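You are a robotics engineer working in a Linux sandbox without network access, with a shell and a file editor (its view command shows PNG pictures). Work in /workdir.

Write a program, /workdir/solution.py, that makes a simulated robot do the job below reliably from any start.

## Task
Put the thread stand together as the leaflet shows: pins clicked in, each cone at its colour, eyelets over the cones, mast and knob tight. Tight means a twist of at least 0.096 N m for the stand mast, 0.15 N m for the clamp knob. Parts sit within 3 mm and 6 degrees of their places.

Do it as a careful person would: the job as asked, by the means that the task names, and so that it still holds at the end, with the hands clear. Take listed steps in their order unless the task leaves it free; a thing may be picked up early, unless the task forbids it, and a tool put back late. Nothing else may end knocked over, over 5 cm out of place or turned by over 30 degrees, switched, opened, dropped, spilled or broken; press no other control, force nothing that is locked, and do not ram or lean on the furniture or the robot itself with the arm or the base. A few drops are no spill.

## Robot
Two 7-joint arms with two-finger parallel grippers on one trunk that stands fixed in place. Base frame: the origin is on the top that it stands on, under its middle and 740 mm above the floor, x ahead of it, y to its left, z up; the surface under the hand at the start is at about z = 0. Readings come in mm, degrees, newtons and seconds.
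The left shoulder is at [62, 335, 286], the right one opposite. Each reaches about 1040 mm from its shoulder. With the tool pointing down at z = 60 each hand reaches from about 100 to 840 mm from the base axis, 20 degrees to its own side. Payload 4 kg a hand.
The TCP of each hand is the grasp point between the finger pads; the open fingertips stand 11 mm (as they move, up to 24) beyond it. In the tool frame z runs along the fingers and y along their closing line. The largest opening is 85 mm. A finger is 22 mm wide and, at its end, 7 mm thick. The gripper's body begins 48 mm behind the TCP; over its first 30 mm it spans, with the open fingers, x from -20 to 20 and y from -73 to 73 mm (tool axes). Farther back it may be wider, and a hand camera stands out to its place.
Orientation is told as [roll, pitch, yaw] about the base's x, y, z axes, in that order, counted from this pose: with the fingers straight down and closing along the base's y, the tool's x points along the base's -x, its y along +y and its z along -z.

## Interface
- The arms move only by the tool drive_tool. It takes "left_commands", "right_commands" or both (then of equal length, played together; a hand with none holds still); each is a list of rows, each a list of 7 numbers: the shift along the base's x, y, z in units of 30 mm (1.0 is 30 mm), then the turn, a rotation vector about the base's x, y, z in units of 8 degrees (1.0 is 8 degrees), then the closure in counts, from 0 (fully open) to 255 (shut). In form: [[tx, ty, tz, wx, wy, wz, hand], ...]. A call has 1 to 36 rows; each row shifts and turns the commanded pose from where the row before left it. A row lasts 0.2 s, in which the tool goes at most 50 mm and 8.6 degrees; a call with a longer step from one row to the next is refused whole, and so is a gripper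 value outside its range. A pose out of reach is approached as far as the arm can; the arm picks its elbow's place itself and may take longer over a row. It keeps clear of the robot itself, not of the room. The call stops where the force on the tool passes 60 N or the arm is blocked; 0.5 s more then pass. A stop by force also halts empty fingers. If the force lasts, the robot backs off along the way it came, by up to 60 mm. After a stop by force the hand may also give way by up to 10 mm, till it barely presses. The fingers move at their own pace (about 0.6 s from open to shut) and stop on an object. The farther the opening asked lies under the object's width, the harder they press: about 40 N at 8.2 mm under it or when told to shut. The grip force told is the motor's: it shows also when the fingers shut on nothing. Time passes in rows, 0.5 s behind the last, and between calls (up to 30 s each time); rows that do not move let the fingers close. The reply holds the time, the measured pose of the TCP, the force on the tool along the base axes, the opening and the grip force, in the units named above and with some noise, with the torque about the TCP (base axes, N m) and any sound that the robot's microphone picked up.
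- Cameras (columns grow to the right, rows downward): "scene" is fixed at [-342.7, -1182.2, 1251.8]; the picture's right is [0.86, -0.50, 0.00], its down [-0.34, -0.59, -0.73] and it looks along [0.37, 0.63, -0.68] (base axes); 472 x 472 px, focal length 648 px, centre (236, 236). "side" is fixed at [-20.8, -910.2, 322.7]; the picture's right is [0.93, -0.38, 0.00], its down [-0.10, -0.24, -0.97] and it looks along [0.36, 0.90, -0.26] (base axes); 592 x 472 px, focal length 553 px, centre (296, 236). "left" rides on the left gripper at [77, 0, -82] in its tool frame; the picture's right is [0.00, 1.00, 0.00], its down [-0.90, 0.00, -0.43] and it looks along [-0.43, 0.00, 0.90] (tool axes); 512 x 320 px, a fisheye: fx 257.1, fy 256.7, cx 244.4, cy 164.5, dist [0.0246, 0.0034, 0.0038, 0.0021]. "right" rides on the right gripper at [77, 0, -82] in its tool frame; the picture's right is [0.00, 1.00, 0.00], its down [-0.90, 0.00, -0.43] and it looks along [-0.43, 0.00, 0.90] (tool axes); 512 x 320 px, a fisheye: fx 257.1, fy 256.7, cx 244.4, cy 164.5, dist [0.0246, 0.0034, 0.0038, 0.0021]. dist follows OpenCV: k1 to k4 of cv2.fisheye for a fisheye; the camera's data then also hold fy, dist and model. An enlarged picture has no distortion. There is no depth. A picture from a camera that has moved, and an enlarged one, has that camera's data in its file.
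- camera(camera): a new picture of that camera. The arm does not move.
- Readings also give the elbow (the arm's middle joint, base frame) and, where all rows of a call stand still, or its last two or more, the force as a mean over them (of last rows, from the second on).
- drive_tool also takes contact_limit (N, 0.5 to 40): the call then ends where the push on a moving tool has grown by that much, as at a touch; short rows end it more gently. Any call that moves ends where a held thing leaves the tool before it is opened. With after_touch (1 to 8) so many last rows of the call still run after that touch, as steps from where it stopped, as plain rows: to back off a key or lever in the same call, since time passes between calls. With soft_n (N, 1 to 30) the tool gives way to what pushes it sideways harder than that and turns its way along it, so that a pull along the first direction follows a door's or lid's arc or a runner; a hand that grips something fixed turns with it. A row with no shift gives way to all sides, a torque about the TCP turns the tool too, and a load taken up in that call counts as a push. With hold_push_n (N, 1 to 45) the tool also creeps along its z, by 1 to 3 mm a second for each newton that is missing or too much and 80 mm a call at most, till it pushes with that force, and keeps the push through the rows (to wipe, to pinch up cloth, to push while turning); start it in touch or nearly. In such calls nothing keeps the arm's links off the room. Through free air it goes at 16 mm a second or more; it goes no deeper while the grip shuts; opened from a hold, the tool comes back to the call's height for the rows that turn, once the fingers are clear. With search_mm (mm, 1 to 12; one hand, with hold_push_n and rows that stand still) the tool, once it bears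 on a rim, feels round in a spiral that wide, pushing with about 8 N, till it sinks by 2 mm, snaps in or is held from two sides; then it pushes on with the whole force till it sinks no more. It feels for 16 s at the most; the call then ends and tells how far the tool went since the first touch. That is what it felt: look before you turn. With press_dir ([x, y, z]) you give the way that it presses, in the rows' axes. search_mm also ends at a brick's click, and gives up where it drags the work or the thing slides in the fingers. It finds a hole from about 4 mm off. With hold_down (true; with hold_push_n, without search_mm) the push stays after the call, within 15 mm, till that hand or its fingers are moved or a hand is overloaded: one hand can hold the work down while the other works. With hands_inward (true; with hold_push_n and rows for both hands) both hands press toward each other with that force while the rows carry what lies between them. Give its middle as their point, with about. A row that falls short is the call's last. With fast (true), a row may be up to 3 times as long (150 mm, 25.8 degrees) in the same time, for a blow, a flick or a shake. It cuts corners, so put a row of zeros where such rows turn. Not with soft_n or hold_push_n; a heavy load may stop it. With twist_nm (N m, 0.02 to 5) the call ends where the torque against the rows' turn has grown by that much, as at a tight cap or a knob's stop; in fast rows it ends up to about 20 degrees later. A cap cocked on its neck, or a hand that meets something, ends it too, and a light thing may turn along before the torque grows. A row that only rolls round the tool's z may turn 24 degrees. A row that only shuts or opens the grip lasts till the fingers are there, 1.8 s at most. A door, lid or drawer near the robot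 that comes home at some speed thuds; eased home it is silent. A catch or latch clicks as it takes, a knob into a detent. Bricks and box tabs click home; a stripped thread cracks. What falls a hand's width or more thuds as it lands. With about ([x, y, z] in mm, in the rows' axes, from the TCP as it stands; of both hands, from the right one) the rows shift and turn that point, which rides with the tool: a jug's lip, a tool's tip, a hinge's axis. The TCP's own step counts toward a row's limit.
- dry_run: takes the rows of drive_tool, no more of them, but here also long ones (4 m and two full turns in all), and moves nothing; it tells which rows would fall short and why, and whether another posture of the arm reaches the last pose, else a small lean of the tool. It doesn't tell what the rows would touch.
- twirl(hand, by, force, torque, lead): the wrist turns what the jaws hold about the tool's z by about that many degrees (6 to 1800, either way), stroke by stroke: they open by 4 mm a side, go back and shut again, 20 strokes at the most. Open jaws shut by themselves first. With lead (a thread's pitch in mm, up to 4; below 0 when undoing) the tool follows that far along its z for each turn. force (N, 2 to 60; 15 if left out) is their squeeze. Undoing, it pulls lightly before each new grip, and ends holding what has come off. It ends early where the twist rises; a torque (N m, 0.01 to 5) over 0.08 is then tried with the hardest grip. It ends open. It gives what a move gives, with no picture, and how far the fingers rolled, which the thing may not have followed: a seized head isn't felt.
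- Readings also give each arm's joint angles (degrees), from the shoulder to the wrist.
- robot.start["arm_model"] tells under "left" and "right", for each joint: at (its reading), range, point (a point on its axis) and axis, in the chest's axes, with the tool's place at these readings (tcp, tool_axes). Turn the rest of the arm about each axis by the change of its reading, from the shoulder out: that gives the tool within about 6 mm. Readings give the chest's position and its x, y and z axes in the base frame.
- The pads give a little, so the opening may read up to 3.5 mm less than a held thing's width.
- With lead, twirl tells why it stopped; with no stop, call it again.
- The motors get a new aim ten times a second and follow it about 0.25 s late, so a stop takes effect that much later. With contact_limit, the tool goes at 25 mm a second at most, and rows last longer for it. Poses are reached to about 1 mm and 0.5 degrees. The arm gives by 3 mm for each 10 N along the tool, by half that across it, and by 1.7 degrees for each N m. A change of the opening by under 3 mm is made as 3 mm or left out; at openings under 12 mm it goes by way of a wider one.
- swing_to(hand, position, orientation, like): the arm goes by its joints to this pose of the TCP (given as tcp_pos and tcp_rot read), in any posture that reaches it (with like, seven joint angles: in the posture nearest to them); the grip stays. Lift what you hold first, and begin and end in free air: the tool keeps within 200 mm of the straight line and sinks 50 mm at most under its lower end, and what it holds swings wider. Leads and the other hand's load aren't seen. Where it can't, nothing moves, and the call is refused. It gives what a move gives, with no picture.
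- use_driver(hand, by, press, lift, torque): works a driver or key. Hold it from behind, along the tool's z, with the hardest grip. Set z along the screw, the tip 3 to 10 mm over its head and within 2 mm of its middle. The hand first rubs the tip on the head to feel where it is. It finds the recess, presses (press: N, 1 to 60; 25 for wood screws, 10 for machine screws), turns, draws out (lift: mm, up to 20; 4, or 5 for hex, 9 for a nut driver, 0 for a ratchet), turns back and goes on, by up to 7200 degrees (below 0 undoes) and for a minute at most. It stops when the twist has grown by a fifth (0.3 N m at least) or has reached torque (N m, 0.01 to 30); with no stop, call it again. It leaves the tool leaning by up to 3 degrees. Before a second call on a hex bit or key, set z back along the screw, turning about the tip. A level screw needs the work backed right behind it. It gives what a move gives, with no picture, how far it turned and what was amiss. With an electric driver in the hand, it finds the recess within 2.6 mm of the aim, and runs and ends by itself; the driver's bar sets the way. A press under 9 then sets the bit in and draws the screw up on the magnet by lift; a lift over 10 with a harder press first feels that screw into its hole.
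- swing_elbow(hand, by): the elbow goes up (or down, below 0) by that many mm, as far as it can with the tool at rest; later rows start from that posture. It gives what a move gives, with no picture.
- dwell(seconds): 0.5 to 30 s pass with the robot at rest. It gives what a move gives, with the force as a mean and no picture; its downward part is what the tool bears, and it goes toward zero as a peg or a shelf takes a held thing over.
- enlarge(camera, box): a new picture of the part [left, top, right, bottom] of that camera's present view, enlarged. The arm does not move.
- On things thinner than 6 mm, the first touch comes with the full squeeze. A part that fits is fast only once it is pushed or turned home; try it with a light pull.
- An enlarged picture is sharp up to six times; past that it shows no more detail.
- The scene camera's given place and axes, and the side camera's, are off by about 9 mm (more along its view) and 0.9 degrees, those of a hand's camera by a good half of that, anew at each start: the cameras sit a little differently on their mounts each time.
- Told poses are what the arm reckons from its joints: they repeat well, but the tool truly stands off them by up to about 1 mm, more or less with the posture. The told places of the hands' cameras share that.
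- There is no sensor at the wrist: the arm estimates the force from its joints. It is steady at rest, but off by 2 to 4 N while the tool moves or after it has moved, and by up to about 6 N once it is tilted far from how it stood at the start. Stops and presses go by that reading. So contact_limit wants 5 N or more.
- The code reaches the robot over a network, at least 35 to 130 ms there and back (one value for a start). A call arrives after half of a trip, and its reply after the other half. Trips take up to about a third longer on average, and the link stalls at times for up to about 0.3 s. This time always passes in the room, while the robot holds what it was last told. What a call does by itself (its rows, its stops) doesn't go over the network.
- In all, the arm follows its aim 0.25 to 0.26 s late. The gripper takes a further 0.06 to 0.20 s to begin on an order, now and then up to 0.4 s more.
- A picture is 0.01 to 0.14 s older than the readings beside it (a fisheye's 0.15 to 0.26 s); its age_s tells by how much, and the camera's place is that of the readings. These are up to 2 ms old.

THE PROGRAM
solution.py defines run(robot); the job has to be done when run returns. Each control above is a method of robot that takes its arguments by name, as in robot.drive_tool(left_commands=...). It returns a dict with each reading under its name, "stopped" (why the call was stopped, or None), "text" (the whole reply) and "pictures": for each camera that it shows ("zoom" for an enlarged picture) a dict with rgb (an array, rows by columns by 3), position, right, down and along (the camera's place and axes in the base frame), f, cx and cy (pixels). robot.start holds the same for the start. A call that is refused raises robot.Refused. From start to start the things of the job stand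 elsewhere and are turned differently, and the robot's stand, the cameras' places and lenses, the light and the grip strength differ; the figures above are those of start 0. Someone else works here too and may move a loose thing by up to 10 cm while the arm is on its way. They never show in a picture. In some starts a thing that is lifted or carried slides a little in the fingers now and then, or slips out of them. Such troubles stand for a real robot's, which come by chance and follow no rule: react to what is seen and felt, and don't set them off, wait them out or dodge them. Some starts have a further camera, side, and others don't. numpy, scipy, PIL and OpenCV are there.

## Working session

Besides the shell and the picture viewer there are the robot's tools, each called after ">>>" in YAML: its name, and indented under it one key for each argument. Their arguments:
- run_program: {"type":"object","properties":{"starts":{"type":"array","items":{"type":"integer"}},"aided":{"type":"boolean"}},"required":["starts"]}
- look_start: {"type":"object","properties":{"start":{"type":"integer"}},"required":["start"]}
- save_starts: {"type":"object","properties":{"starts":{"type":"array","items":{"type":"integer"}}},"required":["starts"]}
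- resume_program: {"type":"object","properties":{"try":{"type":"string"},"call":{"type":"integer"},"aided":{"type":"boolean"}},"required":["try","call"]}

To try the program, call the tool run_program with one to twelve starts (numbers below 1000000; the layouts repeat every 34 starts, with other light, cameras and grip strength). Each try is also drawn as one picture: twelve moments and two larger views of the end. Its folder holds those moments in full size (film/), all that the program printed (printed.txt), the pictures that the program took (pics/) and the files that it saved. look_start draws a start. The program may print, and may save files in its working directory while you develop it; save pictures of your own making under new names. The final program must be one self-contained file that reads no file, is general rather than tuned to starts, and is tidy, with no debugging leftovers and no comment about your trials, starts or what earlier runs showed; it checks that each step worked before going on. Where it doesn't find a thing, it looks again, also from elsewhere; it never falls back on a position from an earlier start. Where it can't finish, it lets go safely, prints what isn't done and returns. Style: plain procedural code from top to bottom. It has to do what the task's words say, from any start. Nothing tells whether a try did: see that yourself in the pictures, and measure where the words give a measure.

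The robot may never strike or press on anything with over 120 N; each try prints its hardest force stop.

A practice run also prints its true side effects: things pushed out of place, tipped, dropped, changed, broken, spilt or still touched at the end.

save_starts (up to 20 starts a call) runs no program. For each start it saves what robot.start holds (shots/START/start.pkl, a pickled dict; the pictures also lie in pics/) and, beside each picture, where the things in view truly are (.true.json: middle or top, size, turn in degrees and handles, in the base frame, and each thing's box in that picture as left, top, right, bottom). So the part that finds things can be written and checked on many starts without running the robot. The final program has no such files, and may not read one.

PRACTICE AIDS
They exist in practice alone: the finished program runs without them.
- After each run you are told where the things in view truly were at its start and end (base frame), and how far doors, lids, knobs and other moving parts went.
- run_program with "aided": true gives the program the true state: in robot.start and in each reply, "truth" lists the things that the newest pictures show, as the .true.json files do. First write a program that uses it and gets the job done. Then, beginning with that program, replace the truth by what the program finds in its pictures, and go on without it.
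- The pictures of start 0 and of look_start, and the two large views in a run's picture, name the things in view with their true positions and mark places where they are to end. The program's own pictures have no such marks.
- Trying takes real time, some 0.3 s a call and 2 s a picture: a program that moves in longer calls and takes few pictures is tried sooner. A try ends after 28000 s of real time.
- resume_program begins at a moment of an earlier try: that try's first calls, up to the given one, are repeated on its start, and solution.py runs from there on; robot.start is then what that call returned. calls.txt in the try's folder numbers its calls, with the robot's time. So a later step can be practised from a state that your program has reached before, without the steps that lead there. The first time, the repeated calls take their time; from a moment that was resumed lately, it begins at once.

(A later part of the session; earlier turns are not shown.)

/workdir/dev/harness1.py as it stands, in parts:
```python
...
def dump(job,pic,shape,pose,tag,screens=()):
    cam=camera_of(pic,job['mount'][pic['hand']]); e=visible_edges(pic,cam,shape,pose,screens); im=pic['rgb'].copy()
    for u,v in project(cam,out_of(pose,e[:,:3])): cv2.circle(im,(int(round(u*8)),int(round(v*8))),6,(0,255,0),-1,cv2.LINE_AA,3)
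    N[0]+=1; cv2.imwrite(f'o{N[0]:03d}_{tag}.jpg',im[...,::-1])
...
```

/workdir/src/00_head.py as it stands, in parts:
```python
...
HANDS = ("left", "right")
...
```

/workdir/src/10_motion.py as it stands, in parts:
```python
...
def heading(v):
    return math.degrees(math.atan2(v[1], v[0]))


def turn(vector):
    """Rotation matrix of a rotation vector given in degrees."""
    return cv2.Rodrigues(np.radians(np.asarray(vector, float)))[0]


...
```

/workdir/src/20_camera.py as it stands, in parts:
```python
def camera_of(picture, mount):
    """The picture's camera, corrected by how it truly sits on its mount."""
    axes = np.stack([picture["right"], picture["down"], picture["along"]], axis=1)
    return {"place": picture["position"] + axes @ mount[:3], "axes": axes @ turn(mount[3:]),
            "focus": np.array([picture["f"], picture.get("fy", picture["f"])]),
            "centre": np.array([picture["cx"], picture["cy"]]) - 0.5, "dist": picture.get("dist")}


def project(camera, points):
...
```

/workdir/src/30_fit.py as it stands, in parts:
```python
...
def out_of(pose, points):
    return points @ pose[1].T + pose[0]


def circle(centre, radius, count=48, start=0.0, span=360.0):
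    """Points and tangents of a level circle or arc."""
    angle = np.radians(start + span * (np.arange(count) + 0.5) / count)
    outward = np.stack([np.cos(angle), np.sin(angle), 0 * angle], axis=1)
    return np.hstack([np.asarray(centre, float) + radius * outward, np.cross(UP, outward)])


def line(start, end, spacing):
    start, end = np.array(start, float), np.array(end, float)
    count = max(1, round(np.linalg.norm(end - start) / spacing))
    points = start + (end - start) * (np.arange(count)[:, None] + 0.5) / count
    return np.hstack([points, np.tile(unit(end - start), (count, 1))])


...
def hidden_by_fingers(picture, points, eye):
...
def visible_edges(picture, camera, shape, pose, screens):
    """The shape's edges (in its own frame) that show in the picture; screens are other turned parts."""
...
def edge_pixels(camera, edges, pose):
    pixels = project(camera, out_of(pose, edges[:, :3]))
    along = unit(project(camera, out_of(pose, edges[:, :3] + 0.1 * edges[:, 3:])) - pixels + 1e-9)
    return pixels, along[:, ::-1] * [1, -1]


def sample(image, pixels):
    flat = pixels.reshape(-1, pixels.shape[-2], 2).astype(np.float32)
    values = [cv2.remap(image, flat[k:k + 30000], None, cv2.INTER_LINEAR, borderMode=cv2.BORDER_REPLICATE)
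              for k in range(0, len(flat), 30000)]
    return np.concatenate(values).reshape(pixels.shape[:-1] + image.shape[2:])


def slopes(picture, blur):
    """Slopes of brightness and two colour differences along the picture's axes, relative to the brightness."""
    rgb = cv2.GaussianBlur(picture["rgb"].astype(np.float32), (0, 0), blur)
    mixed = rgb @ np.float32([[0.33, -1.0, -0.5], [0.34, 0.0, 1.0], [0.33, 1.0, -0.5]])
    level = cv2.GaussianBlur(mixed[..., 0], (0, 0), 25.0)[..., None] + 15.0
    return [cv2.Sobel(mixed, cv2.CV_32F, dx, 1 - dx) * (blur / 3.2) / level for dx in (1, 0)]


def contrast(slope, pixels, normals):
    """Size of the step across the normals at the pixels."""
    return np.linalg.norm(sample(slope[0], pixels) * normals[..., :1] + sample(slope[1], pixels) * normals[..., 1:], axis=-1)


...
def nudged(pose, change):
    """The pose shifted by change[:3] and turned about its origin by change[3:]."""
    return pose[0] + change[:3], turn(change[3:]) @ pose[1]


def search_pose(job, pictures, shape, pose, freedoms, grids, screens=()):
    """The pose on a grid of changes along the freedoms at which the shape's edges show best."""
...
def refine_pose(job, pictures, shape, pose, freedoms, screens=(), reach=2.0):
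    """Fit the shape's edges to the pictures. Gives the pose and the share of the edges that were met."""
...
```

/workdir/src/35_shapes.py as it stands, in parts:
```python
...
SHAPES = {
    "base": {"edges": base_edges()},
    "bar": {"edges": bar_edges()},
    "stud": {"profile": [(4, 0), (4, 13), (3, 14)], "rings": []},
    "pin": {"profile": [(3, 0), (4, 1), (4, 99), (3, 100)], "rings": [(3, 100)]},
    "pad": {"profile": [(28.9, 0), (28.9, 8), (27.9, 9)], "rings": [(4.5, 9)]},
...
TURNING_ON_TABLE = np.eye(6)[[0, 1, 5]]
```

```bash
cd /workdir; ls -d runs/* | tail -8; for R in $(ls -d runs/* | tail -8); do echo $R $(grep -c skip $R/log.txt) $(grep -c 'stopped\|out of reach' $R/log.txt) $(tail -1 $R/log.txt); done; R=$(ls -d runs/* | tail -1); cut -c1-420 $R/log.txt | sed 's/F \[.*op//'
```

```text
runs/019_start0
runs/019_start15
runs/019_start29
runs/019_start30
runs/019_start35
runs/019_start5
runs/019_start52
runs/019_start9
runs/019_start0 0 4 real 70.53436088562012
runs/019_start15 1 4 real 73.96217036247253
runs/019_start29 0 4 real 71.94718551635742
runs/019_start30 1 4 real 70.30606865882874
runs/019_start35 0 5 real 71.10562920570374
runs/019_start5 0 4 real 72.37240409851074
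runs/019_start52 0 4 real 70.41171026229858
runs/019_start9 0 4 real 71.07449650764465
untw t 6.3 [437.6, 141.3, 429.6] [0.0, 0.1, 108.0]  85.3 0.1 q [15, 16, -16, 65, 4, 98, 41] 
elb t 7.1 [437.4, 141.3, 429.2] [0.0, 0.1, 107.8]  85.3 0.0 q [15, 16, -16, 65, 4, 98, 41] ['left hand out of reach, approached as far as the arm can: row 1']
park t 10.1 [360.1, 330.7, 479.5] [0.0, 0.0, -180.0]  85.3 0.0 q [0, 0, 0, 75, 0, 105, 0] 
untw t 13.6 [424.9, -174.6, 431.0] [-0.1, -0.1, -109.4]  85.3 0.0 q [3, 13, -26, 69, 6, 98, 41] 
elb t 14.5 [425.0, -174.8, 431.0] [-0.1, -0.1, -109.3]  85.3 0.1 q [3, 13, -26, 69, 6, 98, 42] ['right hand out of reach, approached as far as the arm can: row 1']
park t 17.4 [360.1, -329.9, 480.9] [0.1, 0.0, -179.9]  85.3 0.0 q [-10, 0, -10, 74, 0, 105, 0] 
survey t 18.8 [360.4, 330.4, 429.2] [0.0, 0.0, -180.0]  85.3 0.1 q [0, -1, 0, 85, 0, 95, 0] 
survey t 21.2 [600.8, 330.4, 429.5] [0.1, 20.0, -179.9]  85.3 0.1 q [0, 16, 0, 67, 0, 75, 0] 
survey t 23.8 [559.9, 60.4, 429.5] [-0.1, 20.2, 151.6]  85.3 0.0 q [22, 21, -10, 61, 4, 77, -2] 
survey t 26.9 [260.3, 40.4, 429.4] [0.0, 0.0, 124.4]  85.3 0.0 q [36, 6, -22, 77, 2, 96, -2] 
survey t 31.2 [359.9, -330.2, 430.7] [0.1, -0.1, -179.9]  85.3 0.1 q [-10, -1, -9, 85, 0, 96, 0] 
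survey t 33.6 [600.2, -330.2, 430.6] [0.0, 20.1, 179.9]  85.3 0.1 q [-6, 17, -9, 67, 3, 76, -2] 
survey t 36.3 [560.0, -60.2, 431.0] [0.1, 20.2, -151.6]  85.3 0.0 q [15, 22, -21, 60, 10, 78, -6] 
survey t 39.3 [259.8, -40.4, 430.6] [0.2, -0.1, -124.7]  85.3 0.1 q [28, 7, -31, 77, 4, 96, -4] 
cal t 45.9 [287.1, -19.3, 318.8] [0.0, -0.2, 122.8]  85.3 0.0 q [40, 16, -22, 85, 6, 78, -5] 
cal t 49.1 [266.5, -86.6, 279.7] [0.1, -0.2, 42.8]  85.3 0.0 q [39, 27, -39, 81, 17, 76, 58] 
cal t 51.1 [307.6, 47.8, 170.3] [0.0, -0.2, 42.8]  85.3 0.2 q [21, 23, -36, 110, 17, 51, 70] 
cal t 54.3 [287.3, -19.3, 150.4] [0.0, 0.0, 123.2]  85.3 0.1 q [46, 26, -14, 105, 8, 49, -8] 
cal t 56.2 [325.9, -79.5, 195.7] [0.2, -22.0, 122.8]  85.3 0.1 q [52, 46, -9, 60, 5, 94, -3] 
cal t 60.0 [266.5, -86.6, 169.5] [0.0, 0.0, -157.0]  85.3 0.2 q [69, 28, 9, 95, -5, 56, -81] 
cal t 62.0 [307.3, 47.3, 279.9] [0.0, 0.0, -157.0]  85.3 0.1 q [58, 10, 12, 99, -2, 69, -68] 
cal t 65.6 [247.4, 41.7, 289.7] [0.0, 15.1, 123.0]  85.3 0.0 q [60, -4, 3, 115, 0, 53, 0] 
cal t 72.0 [286.8, -20.4, 321.2] [0.2, 0.1, -126.1]  85.3 0.1 q [29, 12, -30, 91, 6, 77, -6] 
cal t 75.2 [266.3, -87.3, 281.4] [-0.2, 0.0, 154.0]  85.3 0.0 q [31, 4, -19, 107, 1, 68, -77] 
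cal t 77.3 [307.8, 46.2, 171.6] [-0.1, 0.0, 154.0]  85.3 0.0 q [42, 28, -20, 97, 11, 56, -93] 
cal t 80.5 [286.6, -19.6, 149.3] [0.1, 0.2, -126.5]  85.3 0.1 q [23, 28, -42, 110, 24, 49, -24] 
cal t 82.2 [328.6, 37.2, 195.6] [0.2, -21.8, -126.4]  85.3 0.0 q [42, 43, -21, 70, 12, 90, -10] 
cal t 86.0 [266.2, -86.7, 169.3] [0.3, 0.1, -46.5]  85.3 0.2 q [10, 18, -48, 120, 18, 48, 63] 
cal t 88.0 [307.0, 47.1, 279.6] [0.2, 0.1, -46.5]  85.3 0.0 q [26, 27, -46, 85, 20, 76, 58] 
cal t 91.7 [244.0, -78.8, 289.4] [0.1, 15.2, -126.2]  85.3 0.0 q [8, -10, -36, 118, -9, 54, 12] 
{'stopped': None, 'text': 'left hand would fall short: row 2 (row 2: joint 4 at its end (1 is at the shoulder); short by 107.0 mm and 0.0 degrees; no clear posture reaches the last pose from here; it does with the tool turned by [23.0, 19.0, 0.0] degrees about the base axes)', 'left hand would fall short': 'row 2 (row 2: joint 4 at its end (1 is at the shoulder); short by 107.0 mm and 0.0 degrees; no clear posture re
{'stopped': None, 'text': 'every row is in reach', 'every row is in reach': '', 'truth': [{'name': 'stand base', 'centre': [287.0, -20.0, 17.0], 'size': [330.0, 116.0, 34.0], 'yaw': -107.0, 'tilt': 0, 'foot_top_z': [0.0, 34.0]}, {'name': 'felt pad', 'centre': [358.0, -272.0, 5.0], 'size': [58.0, 58.0, 9.0], 'yaw': -139.0, 'tilt': 0, 'foot_top_z': [0.0, 9.0]}, {'name': 'cone insert', 'centre': [354.0, 414.0, 22.0], 's
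real 71.07449650764465
```

```bash
cd /workdir
python - <<'E'
import pickle,cv2,numpy as np
rows=[]
for s in (5,35):
    G=pickle.load(open(f'/workdir/runs/019_start{s}/geo.pkl','rb')); P=[p['rgb'] for p in G['D'] if p['tag']=='survey']
    rows+= [np.hstack(P[:4]),np.hstack(P[4:])]
cv2.imwrite('/workdir/tmp/m.png',np.vstack(rows)[...,::-1])
rows=[]
for s in (0,9,15,29,30,52):
    G=pickle.load(open(f'/workdir/runs/019_start{s}/geo.pkl','rb')); P=[p['rgb'] for p in G['D'] if p['tag']=='survey']
    rows+= [np.hstack([P[1],P[6]])]
cv2.imwrite('/workdir/tmp/m2.png',np.hstack([np.vstack(rows[:3]),np.vstack(rows[3:])])[...,::-1])
E
```

```text
(no output)
```

View /workdir/tmp/m.png

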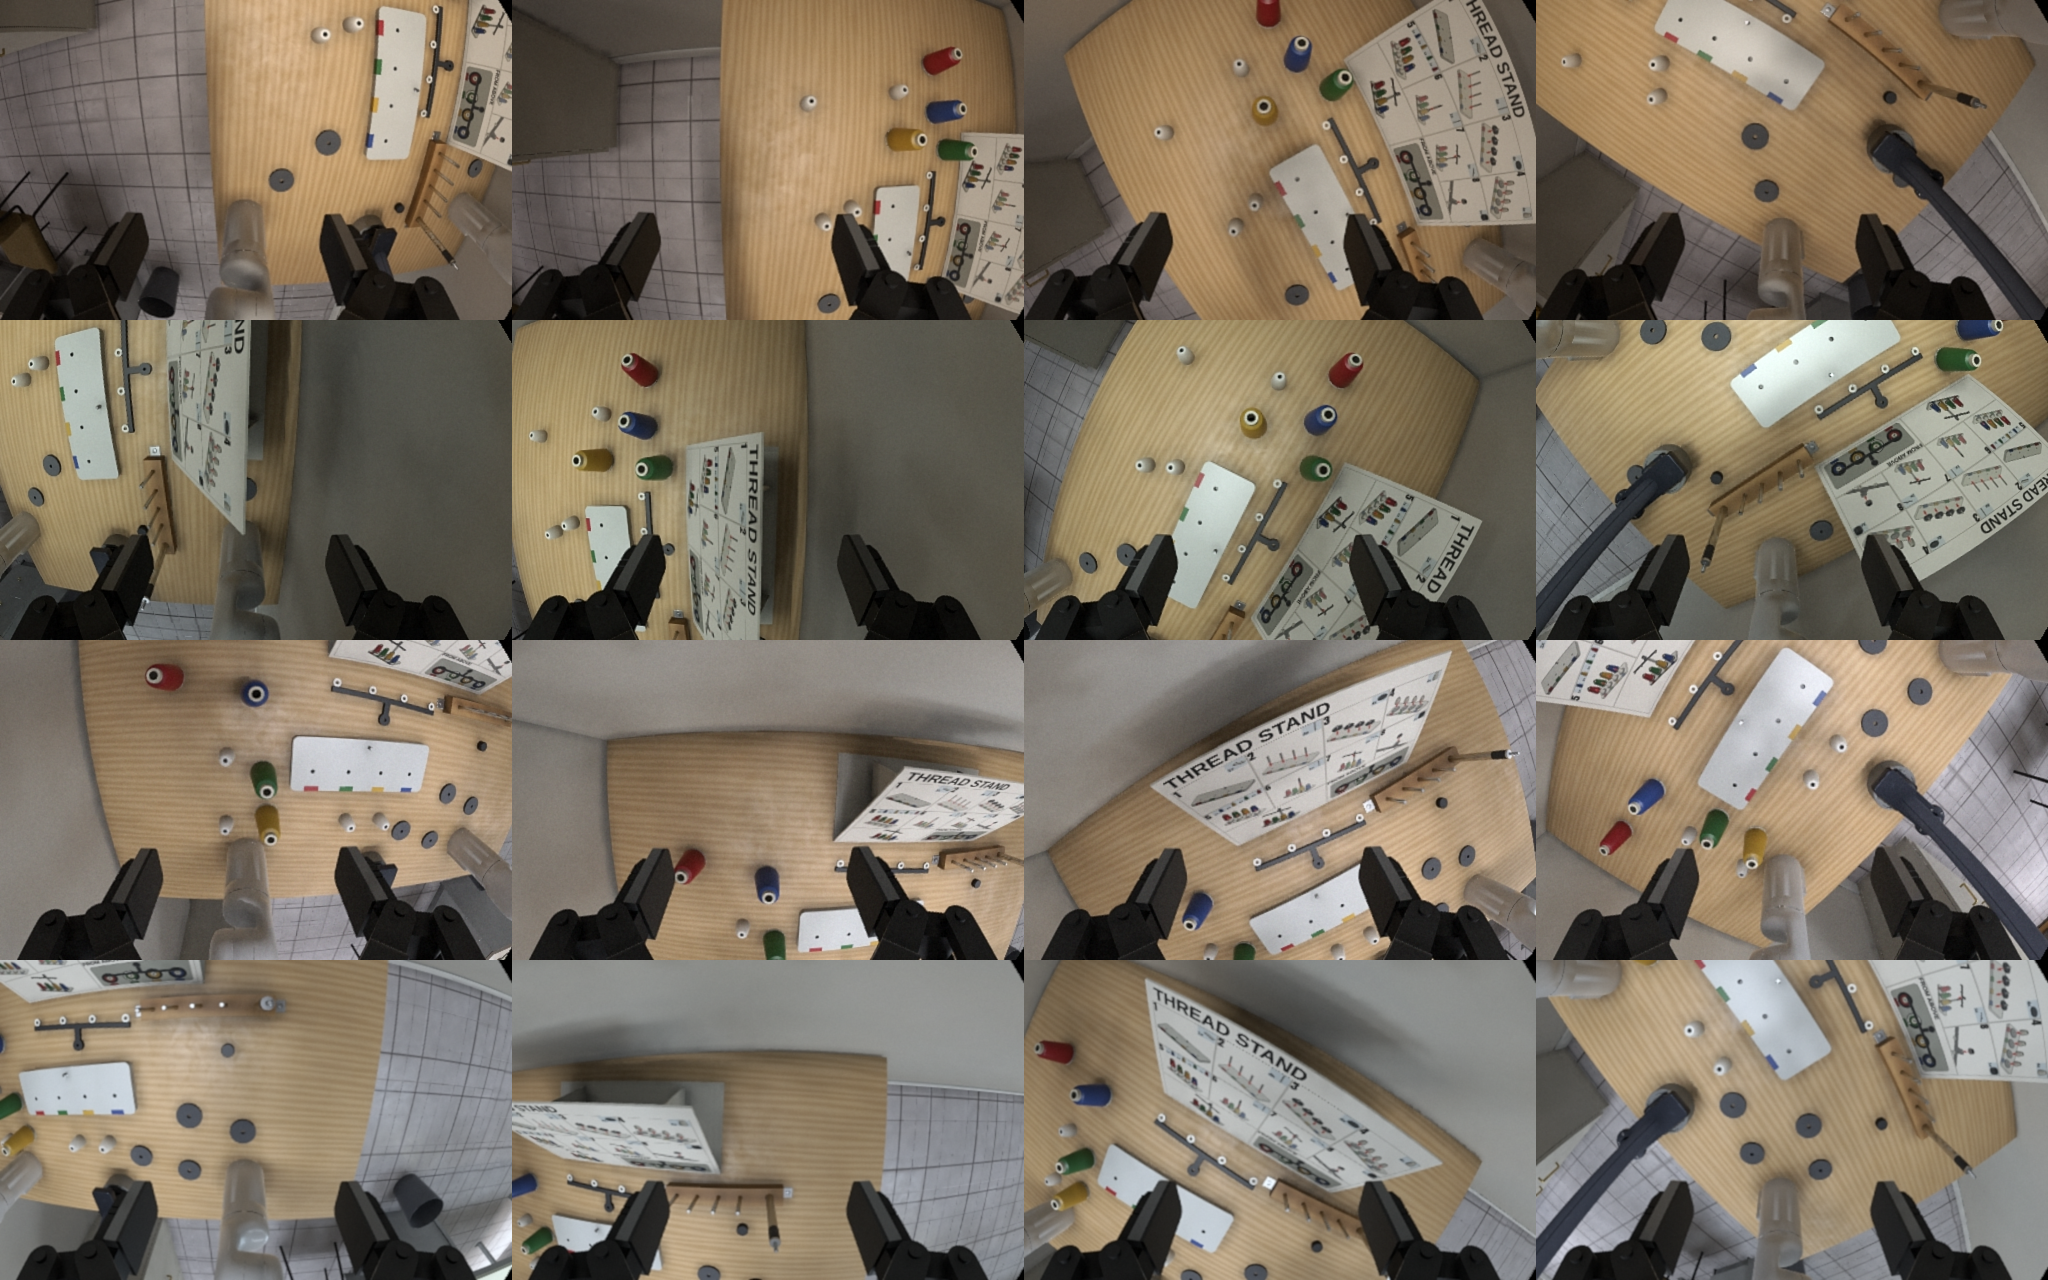

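View /workdir/tmp/m2.png

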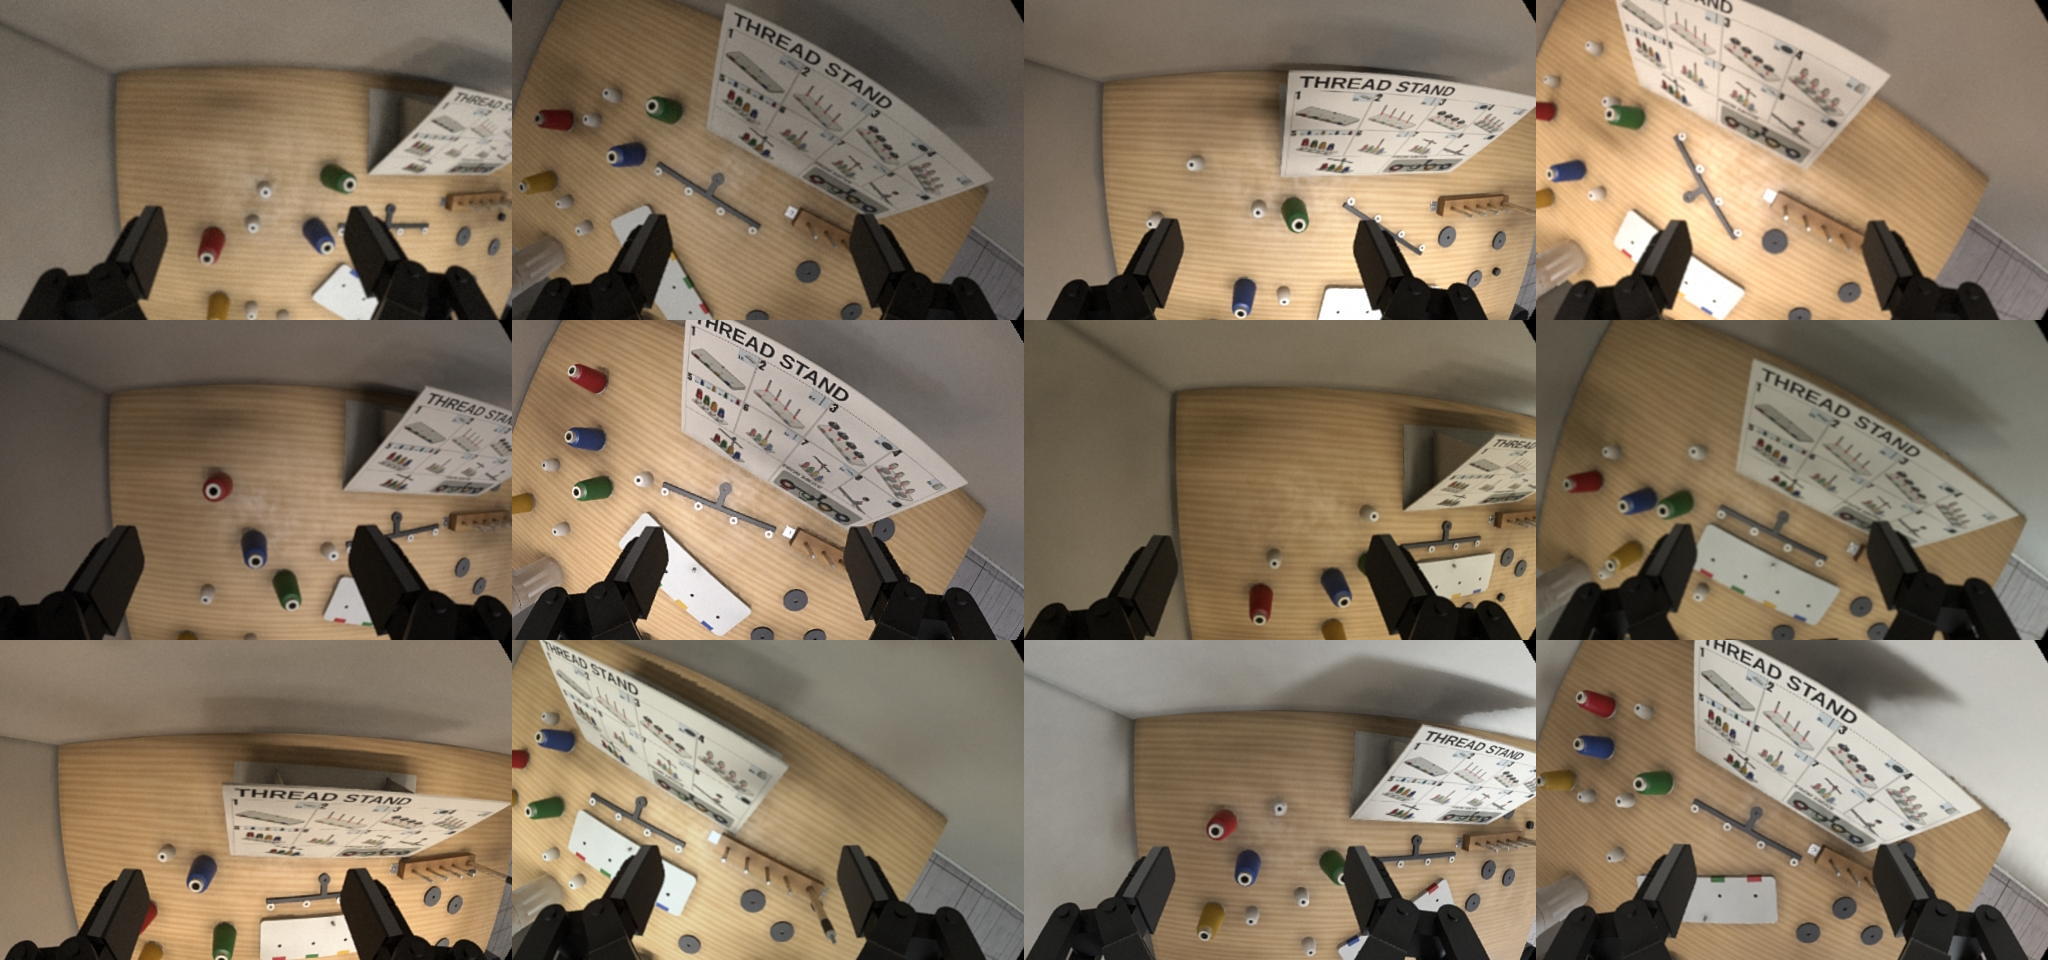

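```bash
cd /workdir && cat > src/40_calibrate.py <<'E'


def fit_mount(job, hand, pictures, base):
    """Correct how the hand's camera sits, so that all its pictures agree on one base.

    Gives that base and the mean miss of its outline in pixels."""
    shape, sights = SHAPES["base"], []
    for picture in pictures:
        pose, share = refine_pose(job, [picture], shape, base, TURNING_ON_TABLE)
        if share < 0.8:
            along = np.r_[picture["along"], 0, 0, 0]
            for width, count in ((24.0, 13), (6.0, 9)):
                shifts, turns = np.linspace(-width, width, count), np.linspace(-width, width, 5) / 6.0
                pose = search_pose(job, [picture], shape, base if width > 6 else pose, np.vstack([TURNING_ON_TABLE, along]),
                                   [shifts, shifts, turns, 6.0 * turns])
        pose, share = refine_pose(job, [picture], shape, pose, np.eye(6), reach=4.0)
        camera = camera_of(picture, job["mount"][hand])
        points = visible_edges(picture, camera, shape, pose, ())[::4, :3]
        if share > 0.5:
            sights.append((picture, points, project(camera, out_of(pose, points))))
    if not sights:
        return base, np.inf

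    def misses(values):
        pose = nudged(base, values[6:] @ TURNING_ON_TABLE)
        found = [project(camera_of(picture, values[:6]), out_of(pose, points)) - pixels for picture, points, pixels in sights]
        return np.concatenate([np.vstack(found).ravel(), values[:6] / [3.0, 3.0, 6.0, 0.3, 0.3, 0.3]])

    fit = least_squares(misses, np.r_[job["mount"][hand], 0, 0, 0], loss="soft_l1")
    job["mount"][hand] = fit.x[:6]
    return nudged(base, fit.x[6:] @ TURNING_ON_TABLE), np.abs(fit.fun[:-6]).mean() * len(pictures) / len(sights)
E
cat > dev/off.py <<'E'
import glob,pickle,time,sys,os
for f in sorted(glob.glob('/workdir/src/*.py')): exec(compile(open(f).read(),f,'exec'))
A=np.array; np.set_printoptions(suppress=True,precision=2,linewidth=200)
def up(x,y,z=0,yaw=0): return (A([x,y,z],float),turn([0,0,yaw]))
RUNS=sorted(glob.glob('/workdir/runs/019_*'))
def load(R):
    G=pickle.load(open(R+'/geo.pkl','rb')); job=dict(mount={h:np.zeros(6) for h in HANDS},shoulder=G['shoulder'],lens=G['lens'],things=[])
    if os.path.exists(R+'/mount.pkl'): job['mount']=pickle.load(open(R+'/mount.pkl','rb'))
    return G,job
def tbase(G):
    t=[t for t in G['truth'] if t['name']=='stand base'][0]; R=turn([0,0,t['yaw']]); return (A([*t['centre'][:2],0])-14*R[:,1],R)
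def overlay(job,pic,shape,pose,im=None,col=(0,255,0)):
    cam=camera_of(pic,job['mount'][pic['hand']]); e=visible_edges(pic,cam,shape,pose,()); im=pic['rgb'].copy() if im is None else im
    for u,v in project(cam,out_of(pose,e[:,:3])): cv2.circle(im,(int(round(u*8)),int(round(v*8))),5,col,-1,cv2.LINE_AA,3)
    return im
def mont(ims,cols,path='/workdir/tmp/m.png',scale=1):
    ims=[np.dstack([i]*3) if i.ndim==2 else i for i in ims]; ims=[np.clip(i*255,0,255).astype(np.uint8) if i.dtype!=np.uint8 else i for i in ims]
    ims+=[ims[0]*0]*(-len(ims)%cols); M=np.vstack([np.hstack(ims[k:k+cols]) for k in range(0,len(ims),cols)])
    cv2.imwrite(path,cv2.resize(M,None,fx=scale,fy=scale,interpolation=cv2.INTER_AREA)[...,::-1])
E
cat > dev/t1.py <<'E'
exec(open('/workdir/dev/off.py').read())
rng=np.random.default_rng(0)
for R in RUNS:
    G,job=load(R); T=tbase(G)
    for h in HANDS:
        job['mount'][h]=np.zeros(6); t0=time.time(); P=[p for p in G['D'] if p['tag']=='base' and p['hand']==h]
        base=nudged(T,A([*rng.normal(0,6,2),0,0,0,rng.normal(0,1.5)])); ms=[]
        for k in (1,3,len(P),len(P)):
            base,m=fit_mount(job,h,P[:k],base); ms.append(m)
        sh=[refine_pose(job,[p],SHAPES['base'],base,TURNING_ON_TABLE) for p in P]
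        print(R[-7:],h[0],job['mount'][h],'err',(base[0]-T[0])[:2],'miss',A(ms),'share',A([s for _,s in sh]).min().round(2),'dev',A([np.linalg.norm(p[0]-base[0]) for p,_ in sh]).max().round(2),'t',round(time.time()-t0,1))
    pickle.dump(job['mount'],open(R+'/mount.pkl','wb'))
E
python dev/t1.py
```

```text
_start0 l [-6.06  2.56  2.07 -0.22 -0.2  -0.31] err [ 1.23 -0.33] miss [0.03 0.1  0.4  0.4 ] share 0.97 dev 1.01 t 1.9
_start0 r [-1.1  -0.99  3.4  -0.19 -0.69  0.29] err [-0.1   0.89] miss [0.06 0.14 0.21 0.21] share 0.99 dev 0.28 t 1.4
start15 l [ 0.7  -5.25 13.62 -0.13 -0.2   0.09] err [-0.2  -1.44] miss [0.04 0.06 0.25 0.25] share 0.99 dev 0.25 t 1.8
start15 r [ 2.99  2.17 -0.04 -0.45 -0.17  0.11] err [-0.4  -0.59] miss [0.02 0.11 0.18 0.18] share 1.0 dev 0.21 t 1.7
start29 l [ 0.31 -4.93 -2.09 -0.45 -0.24 -0.47] err [1.07 1.09] miss [0.04 0.13 0.25 0.25] share 1.0 dev 0.34 t 1.7
start29 r [ 2.5  -3.1  -1.4   0.62 -0.21 -0.11] err [0.06 0.54] miss [0.08 0.1  0.3  0.3 ] share 1.0 dev 0.56 t 1.6
start30 l [-0.72  0.82 10.33  0.16 -0.22  0.24] err [-1.26 -0.64] miss [0.03 0.07 0.19 0.19] share 1.0 dev 0.21 t 1.5
start30 r [ 0.68  4.03 -2.83  0.08 -0.51  0.89] err [-0.23 -0.94] miss [0.04 0.12 0.23 0.23] share 1.0 dev 0.36 t 1.8
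start35 l [-2.2   1.42 -1.33 -0.21 -0.12  0.44] err [1.68 0.68] miss [0.01 0.11 0.33 0.33] share 0.99 dev 0.57 t 1.7
start35 r [-1.39 -4.22  3.96 -0.18 -0.05  0.04] err [0.9  1.04] miss [0.02 0.17 0.33 0.33] share 0.97 dev 0.52 t 1.7
_start5 l [ 6.92 -0.7  -1.    0.51 -0.67  0.06] err [ 1.49 -1.64] miss [0.05 0.09 0.26 0.26] share 1.0 dev 0.37 t 1.7
_start5 r [ 0.39 -1.21 -0.48  0.16  0.71  0.12] err [0.04 0.21] miss [0.05 0.11 0.28 0.28] share 0.98 dev 0.35 t 1.7
start52 l [ 4.84  3.39 -3.57  0.49  0.11  0.31] err [-0.65  1.67] miss [0.04 0.16 0.21 0.21] share 0.91 dev 0.19 t 1.6
start52 r [-2.5   2.22  2.37 -0.57 -0.04 -0.12] err [-0.95  0.58] miss [0.03 0.12 0.34 0.34] share 0.99 dev 0.51 t 1.6
_start9 l [ 0.15  7.97 19.63  0.4  -0.4   0.16] err [ 0.02 -0.04] miss [0.08 0.1  0.23 0.23] share 0.99 dev 0.3 t 1.7
_start9 r [ 0.59  2.14  1.64 -0.02 -0.31  0.15] err [-0.84  0.69] miss [0.06 0.13 0.28 0.28] share 0.96 dev 0.29 t 1.7
```

```bash
cd /workdir && cat > src/45_table.py <<'E'


def table_grid(low, high, spacing):
    x, y = np.meshgrid(np.arange(low[0], high[0], spacing), np.arange(low[1], high[1], spacing), indexing="ij")
    return np.stack([x, y, 0.0 * x], axis=-1)


def tints(job, picture):
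    """Per pixel, compared with the wooden top: how much redder, how much bluer and how much brighter (all logs)."""
    camera = camera_of(picture, job["mount"][picture["hand"]])
    logs = np.log(cv2.GaussianBlur(picture["rgb"].astype(np.float32), (0, 0), 0.8) + 6.0)
    tint = np.dstack([logs[..., 0] - logs[..., 1], logs[..., 2] - logs[..., 1], logs[..., 1]])
    warmth = tint[..., 0] - tint[..., 1]
    wood = np.abs(warmth - np.percentile(warmth, 90)) < 0.15
    tint[..., :2] -= np.median(tint[wood][:, :2], axis=0)
    wood = (np.abs(tint[..., :2]).max(axis=2) < 0.08).astype(np.float32)
    spread = [cv2.GaussianBlur(cv2.resize(v, None, fx=0.125, fy=0.125, interpolation=cv2.INTER_AREA), (0, 0), 4.0)
              for v in (wood * tint[..., 2], wood)]
    level = (spread[0] + 1e-4 * np.median(tint[wood > 0][:, 2])) / (spread[1] + 1e-4)
    tint[..., 2] -= cv2.resize(level, wood.shape[::-1])
    return tint
E
cat > dev/t2.py <<'E'
exec(open('/workdir/dev/off.py').read())
S={}; ims=[]
for R in RUNS:
    G,job=load(R)
    for i,p in enumerate([p for p in G['D'] if p['tag']=='survey']):
        t=tints(job,p); cam=camera_of(p,job['mount'][p['hand']])
        if i in (0,6): ims.append(np.clip(np.dstack([t[...,0]*1.0+.5,t[...,2]*.4+.5,t[...,1]*.7+.4]),0,1))
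        for q in G['truth']:
            c=A(q['centre']); n=q['name']
            pts={'felt pad':circle(c+[0,0,4],17,8),'cone insert':circle(c+[0,0,5],7,8),'thread cone':circle(c,8,8),'stand base':circle(c+[0,0,3],25,8)}.get(n)
            if n=='spool pin': pts=circle([c[0],c[1],30],13,8); n='rack'
            if n=='guide bar': pts=out_of(up(c[0],c[1],0,q['yaw']),line([-100,-17,8],[100,-17,8],25))
            if pts is None: continue
            pts=pts[:,:3]; px=project(cam,pts)
            if (px<5).any() or (px>[505,313]).any() or hidden_by_fingers(p,pts,cam['place']).any(): continue
            v=np.median(sample(t,px[None])[0],axis=0)
            if n=='thread cone': n='cone '+('red' if v[0]>.4 else 'yellow' if v[1]<-.25 else 'blue' if v[1]>.7 else 'green' if v[0]<-.42 else '?')
            S.setdefault(n,[]).append(v)
for n,v in sorted(S.items()): print(n,len(v),*[np.percentile(A(v)[:,k],[5,25,50,75,95]) for k in range(3)])
mont(ims,4,scale=.8)
E
sed -i 's/return out_of(pose, points)//' src/30_fit.py; python - <<'E'
s=open('/workdir/dev/t2.py').read().replace("line([-100,-17,8],[100,-17,8],25))","line([-100,-17,8],[100,-17,8],25)[:,:3])"); open('/workdir/dev/t2.py','w').write(s)
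E
python dev/t2.py
```

```text
cone ? 28 [-0.32 -0.28 -0.24 -0.14  0.07] [0.01 0.15 0.27 0.65 0.68] [-1.13 -1.02 -0.49 -0.34 -0.18]
cone blue 22 [-0.45 -0.4  -0.38 -0.35 -0.33] [0.72 0.73 0.75 0.79 0.81] [-1.04 -0.97 -0.87 -0.79 -0.66]
cone green 13 [-0.67 -0.59 -0.53 -0.51 -0.47] [-0.24 -0.24 -0.19 -0.14 -0.1 ] [-0.75 -0.66 -0.58 -0.48 -0.25]
cone insert 154 [-0.15 -0.14 -0.13 -0.12 -0.11] [0.19 0.2  0.21 0.22 0.24] [0.02 0.08 0.13 0.19 0.29]
cone red 22 [0.77 0.94 0.97 1.01 1.05] [0.16 0.21 0.24 0.27 0.34] [-1.51 -1.37 -1.33 -1.26 -0.98]
cone yellow 41 [-0.69 -0.63 -0.49  0.09  0.13] [-0.69 -0.63 -0.35 -0.3  -0.28] [-0.88 -0.67 -0.52 -0.35 -0.25]
felt pad 150 [-0.19 -0.18 -0.17 -0.16 -0.15] [0.28 0.3  0.3  0.31 0.32] [-0.66 -0.6  -0.53 -0.47 -0.37]
guide bar 35 [-0.16 -0.15 -0.14 -0.13 -0.1 ] [0.21 0.25 0.26 0.27 0.28] [-0.83 -0.74 -0.63 -0.44 -0.37]
rack 99 [0.02 0.05 0.06 0.08 0.1 ] [-0.11 -0.09 -0.05 -0.01  0.04] [-0.28 -0.23 -0.18 -0.15 -0.1 ]
stand base 39 [-0.19 -0.17 -0.17 -0.17 -0.16] [0.25 0.26 0.26 0.27 0.28] [0.25 0.28 0.31 0.34 0.62]
```

View /workdir/tmp/m.png

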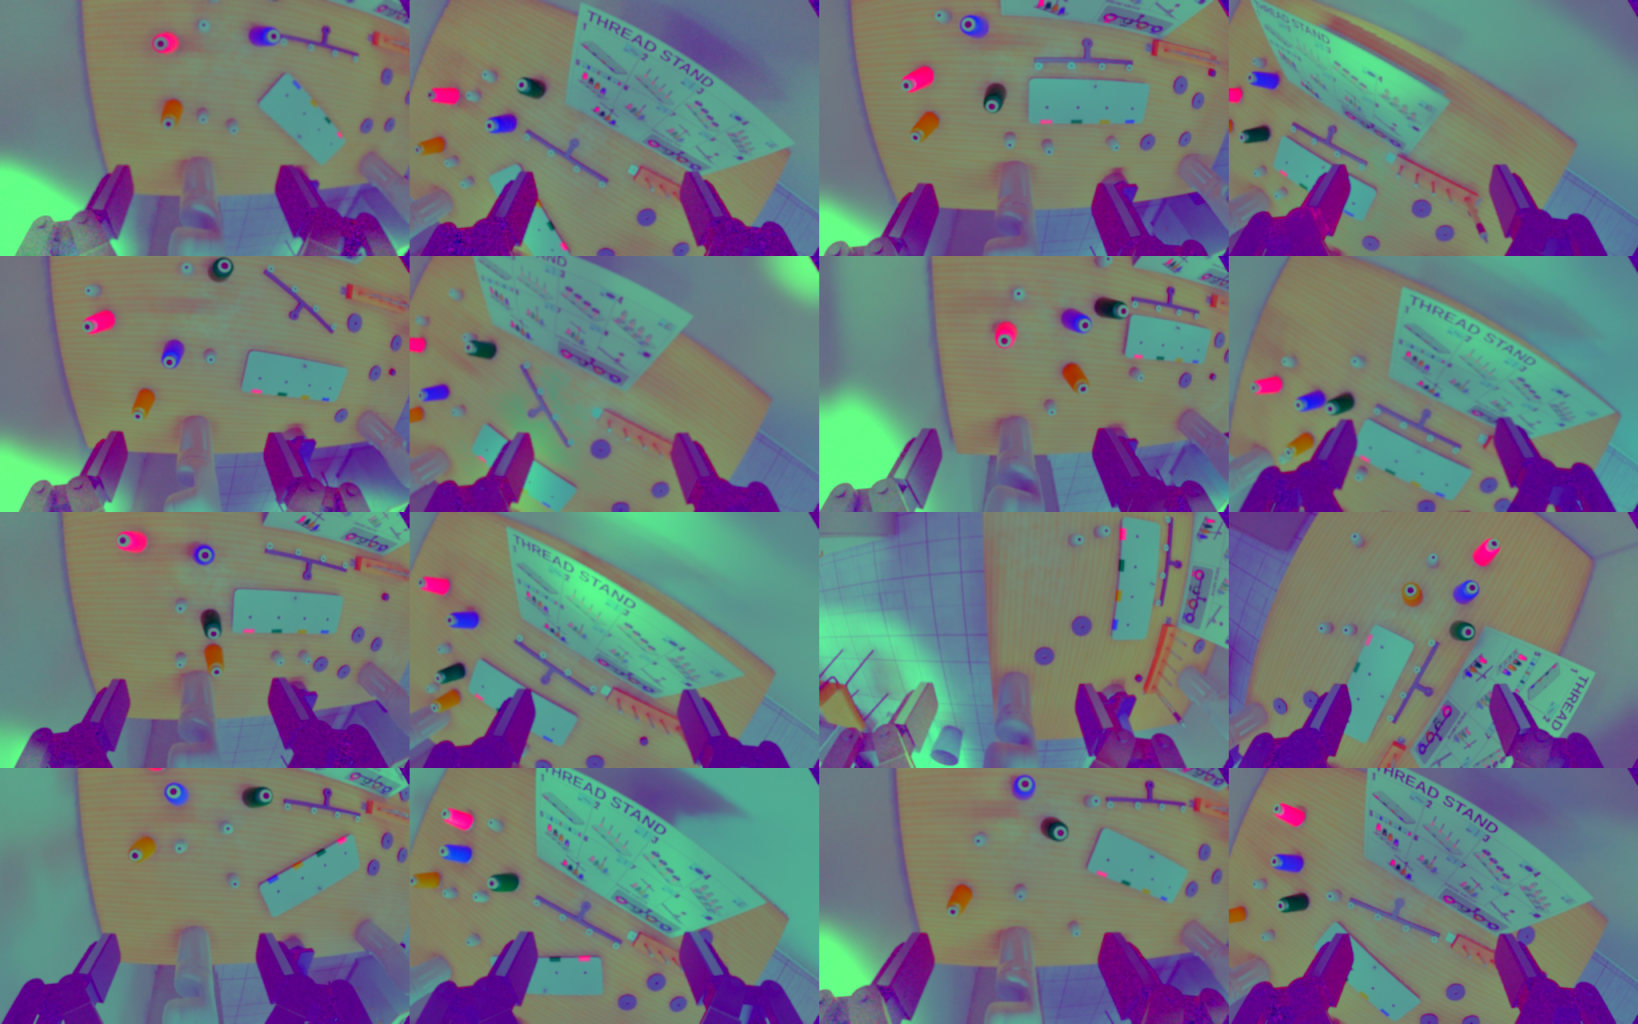

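```bash
cd /workdir && cat > dev/t3.py <<'E'
exec(open('/workdir/dev/off.py').read())
G,job=load('/workdir/runs/019_start35'); P=[p for p in G['D'] if p['tag']=='survey']; C=[camera_of(p,job['mount'][p['hand']]) for p in P]
def tri(obs,x0=(500,0,100)): 
    r=least_squares(lambda x:np.concatenate([project(C[i],x[None])[0]-uv for i,uv in obs]),x0); return r.x,np.abs(r.fun).max()
for n,a,b in (('TL',(122,20),(127,147)),('TR',(418,203),(427,13)),('BL',(141,138),(216,205)),('BR',(309,233),(376,120))): print(n,tri([(6,a),(2,b)]))
def onz(i,uv,z): return least_squares(lambda x:project(C[i],A([[*x,z]]))[0]-uv,(400,0)).x
print('foot',onz(5,(48,122),3),onz(5,(212,122),3),onz(1,(327,113),3))
print('table corners',onz(1,(96,99),0),onz(5,(374,96),0),onz(0,(113,256),0),onz(4,(353,262),0))
ims=[cv2.resize(P[i]['rgb'],None,fx=1.5,fy=1.5) for i in (3,7)]
for im,i in zip(ims,(3,7)):
    for pts,col in ((circle([0,0,0],52),(0,255,0)),(circle([0,0,50],52),(255,0,0)),(circle([60,330,0],48),(0,255,0)),(circle([60,-330,0],48),(0,255,0)),(circle([60,330,150],46),(0,255,0)),(circle([60,-330,150],46),(0,255,0))):
        for u,v in project(C[i],pts[:,:3])*1.5: cv2.circle(im,(int(u),int(v)),1,col,-1)
import PIL.Image as I
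for s,c in ((2,'scene'),(5,'scene')):
    im=A(I.open(glob.glob(f'/workdir/shots/{s}/pics/*{c}.png')[0]).convert('RGB')); o=np.zeros((480,768,3),np.uint8); im=im[:480,:768]; o[:im.shape[0],:im.shape[1]]=im; ims.append(o)
mont(ims,2)
E
python dev/t3.py
```

```text
TL (array([661.39, 164.25, 254.12]), np.float64(0.49597823541807884))
TR (array([ 639.28, -271.22,  252.63]), np.float64(0.37759567780966563))
BL (array([502.25, 164.37,  -8.08]), np.float64(1.5910249314441955))
BR (array([ 459.61, -331.93, -168.32]), np.float64(2.182541914332205))
foot [703.36 160.06] [ 682.71 -262.53] [700.36 155.6 ]
table corners [746.75 676.02] [ 747.06 -618.7 ] [-117.46  745.08] [-135.71 -660.05]
```

View /workdir/tmp/m.png

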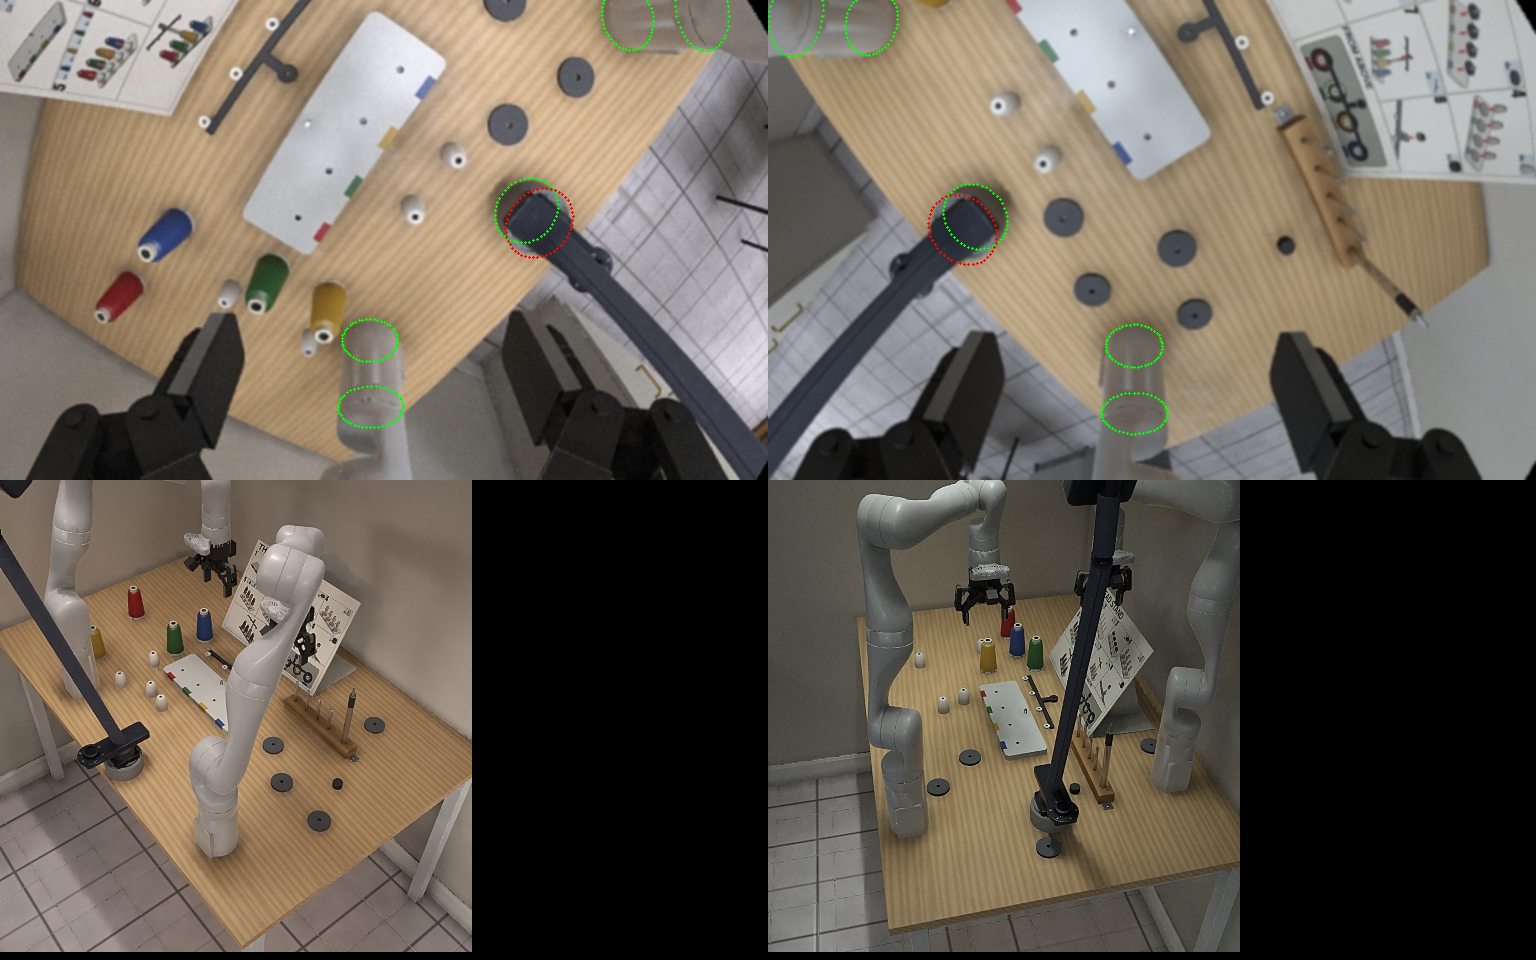

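```bash
cd /workdir && cat >> dev/t3.py <<'E'
def leaf(w,run,h,z0): 
    c=[[-w,0,z0],[w,0,z0],[w,run,h],[-w,run,h]]; return dict(edges=np.vstack([line(c[k],c[(k+1)%4],8) for k in range(4)]))
pose=up(492,-50,0,-92.9); best=None; Q=[P[i] for i in (2,6,5,1)]
x=A([218,159,253,3.])
for it in range(3):
    pose=search_pose(job,Q,leaf(*x),pose,TURNING_ON_TABLE,[np.arange(-12,13,2.)]*2+[np.arange(-2,2.1,.5)]); pose,s=refine_pose(job,Q,leaf(*x),pose,TURNING_ON_TABLE,reach=5)
    for k in range(4):
        sc=[]
        for d in np.arange(-10,11,1.):
            y=x.copy(); y[k]+=d; t=0
            for p in Q:
                cam=camera_of(p,job['mount'][p['hand']]); e=visible_edges(p,cam,leaf(*y),pose,()); px,n=edge_pixels(cam,e,pose); p.setdefault('sl',slopes(p,1.2)); t+=np.tanh(contrast(p['sl'],px,n)/.3).sum()
            sc.append(t)
        x[k]+=np.argmax(sc)-10
    print(x,pose[0],heading(pose[1][:,0]),s)
print('plate front',tri([(3,(520/1.5,205/1.5)),(7,(207/1.5,210/1.5))],(0,0,80)))
def box(lo,hi):
    import itertools
    c=A(list(itertools.product(*zip(lo,hi))),float); return np.vstack([line(a,b,4) for a in c for b in c if (a!=b).sum()==1 and (a<=b).all()])
post=np.vstack([circle([0,0,0],52),circle([0,0,55],52),box([-150,-36,70],[36,36,112]),line([-10,0,110],[-330,0,900],10)])
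ims=[overlay(job,P[i],leaf(*x),pose) for i in (2,6)]+[overlay(job,P[i],dict(edges=post),up(0,0)) for i in (3,7)]
ims=[cv2.resize(i,None,fx=1.5,fy=1.5) for i in ims]
for s,c in ((2,'scene'),(2,'side'),(5,'scene'),(0,'side')):
    st=pickle.load(open(f'/workdir/shots/{s}/start.pkl','rb'))
    if c not in st['pictures']: st=pickle.load(open(f'/workdir/shots/3/start.pkl','rb'))
    if c not in st['pictures']: continue
    p=st['pictures'][c]; cam=camera_of(p,np.zeros(6)); im=cv2.resize(p['rgb'],None,fx=2,fy=2,interpolation=cv2.INTER_CUBIC)
    for u,v in project(cam,post[:,:3])*2: cv2.circle(im,(int(u),int(v)),1,(0,255,0),-1)
    u,v=(project(cam,A([[-60,0,150.]]))[0]*2).astype(int); im=cv2.copyMakeBorder(im,600,600,600,600,0)[v+600-240:v+600+240,u+600-384:u+600+384]; ims.append(im)
mont(ims,2,scale=.8)
E
python dev/t3.py | tail -4
```

```text
[219. 158. 253.  -7.] [494.92 -47.74   0.  ] -92.79336040202433 0.48177496038034867
[219. 157. 254. -11.] [495.39 -44.     0.  ] -93.13651229880678 0.758887171561051
[219. 157. 255. -10.] [495.8  -44.14   0.  ] -93.06885216239347 0.7951070336391437
plate front (array([ -59.99,    4.55, -127.49]), np.float64(1.2675139917069487))
```

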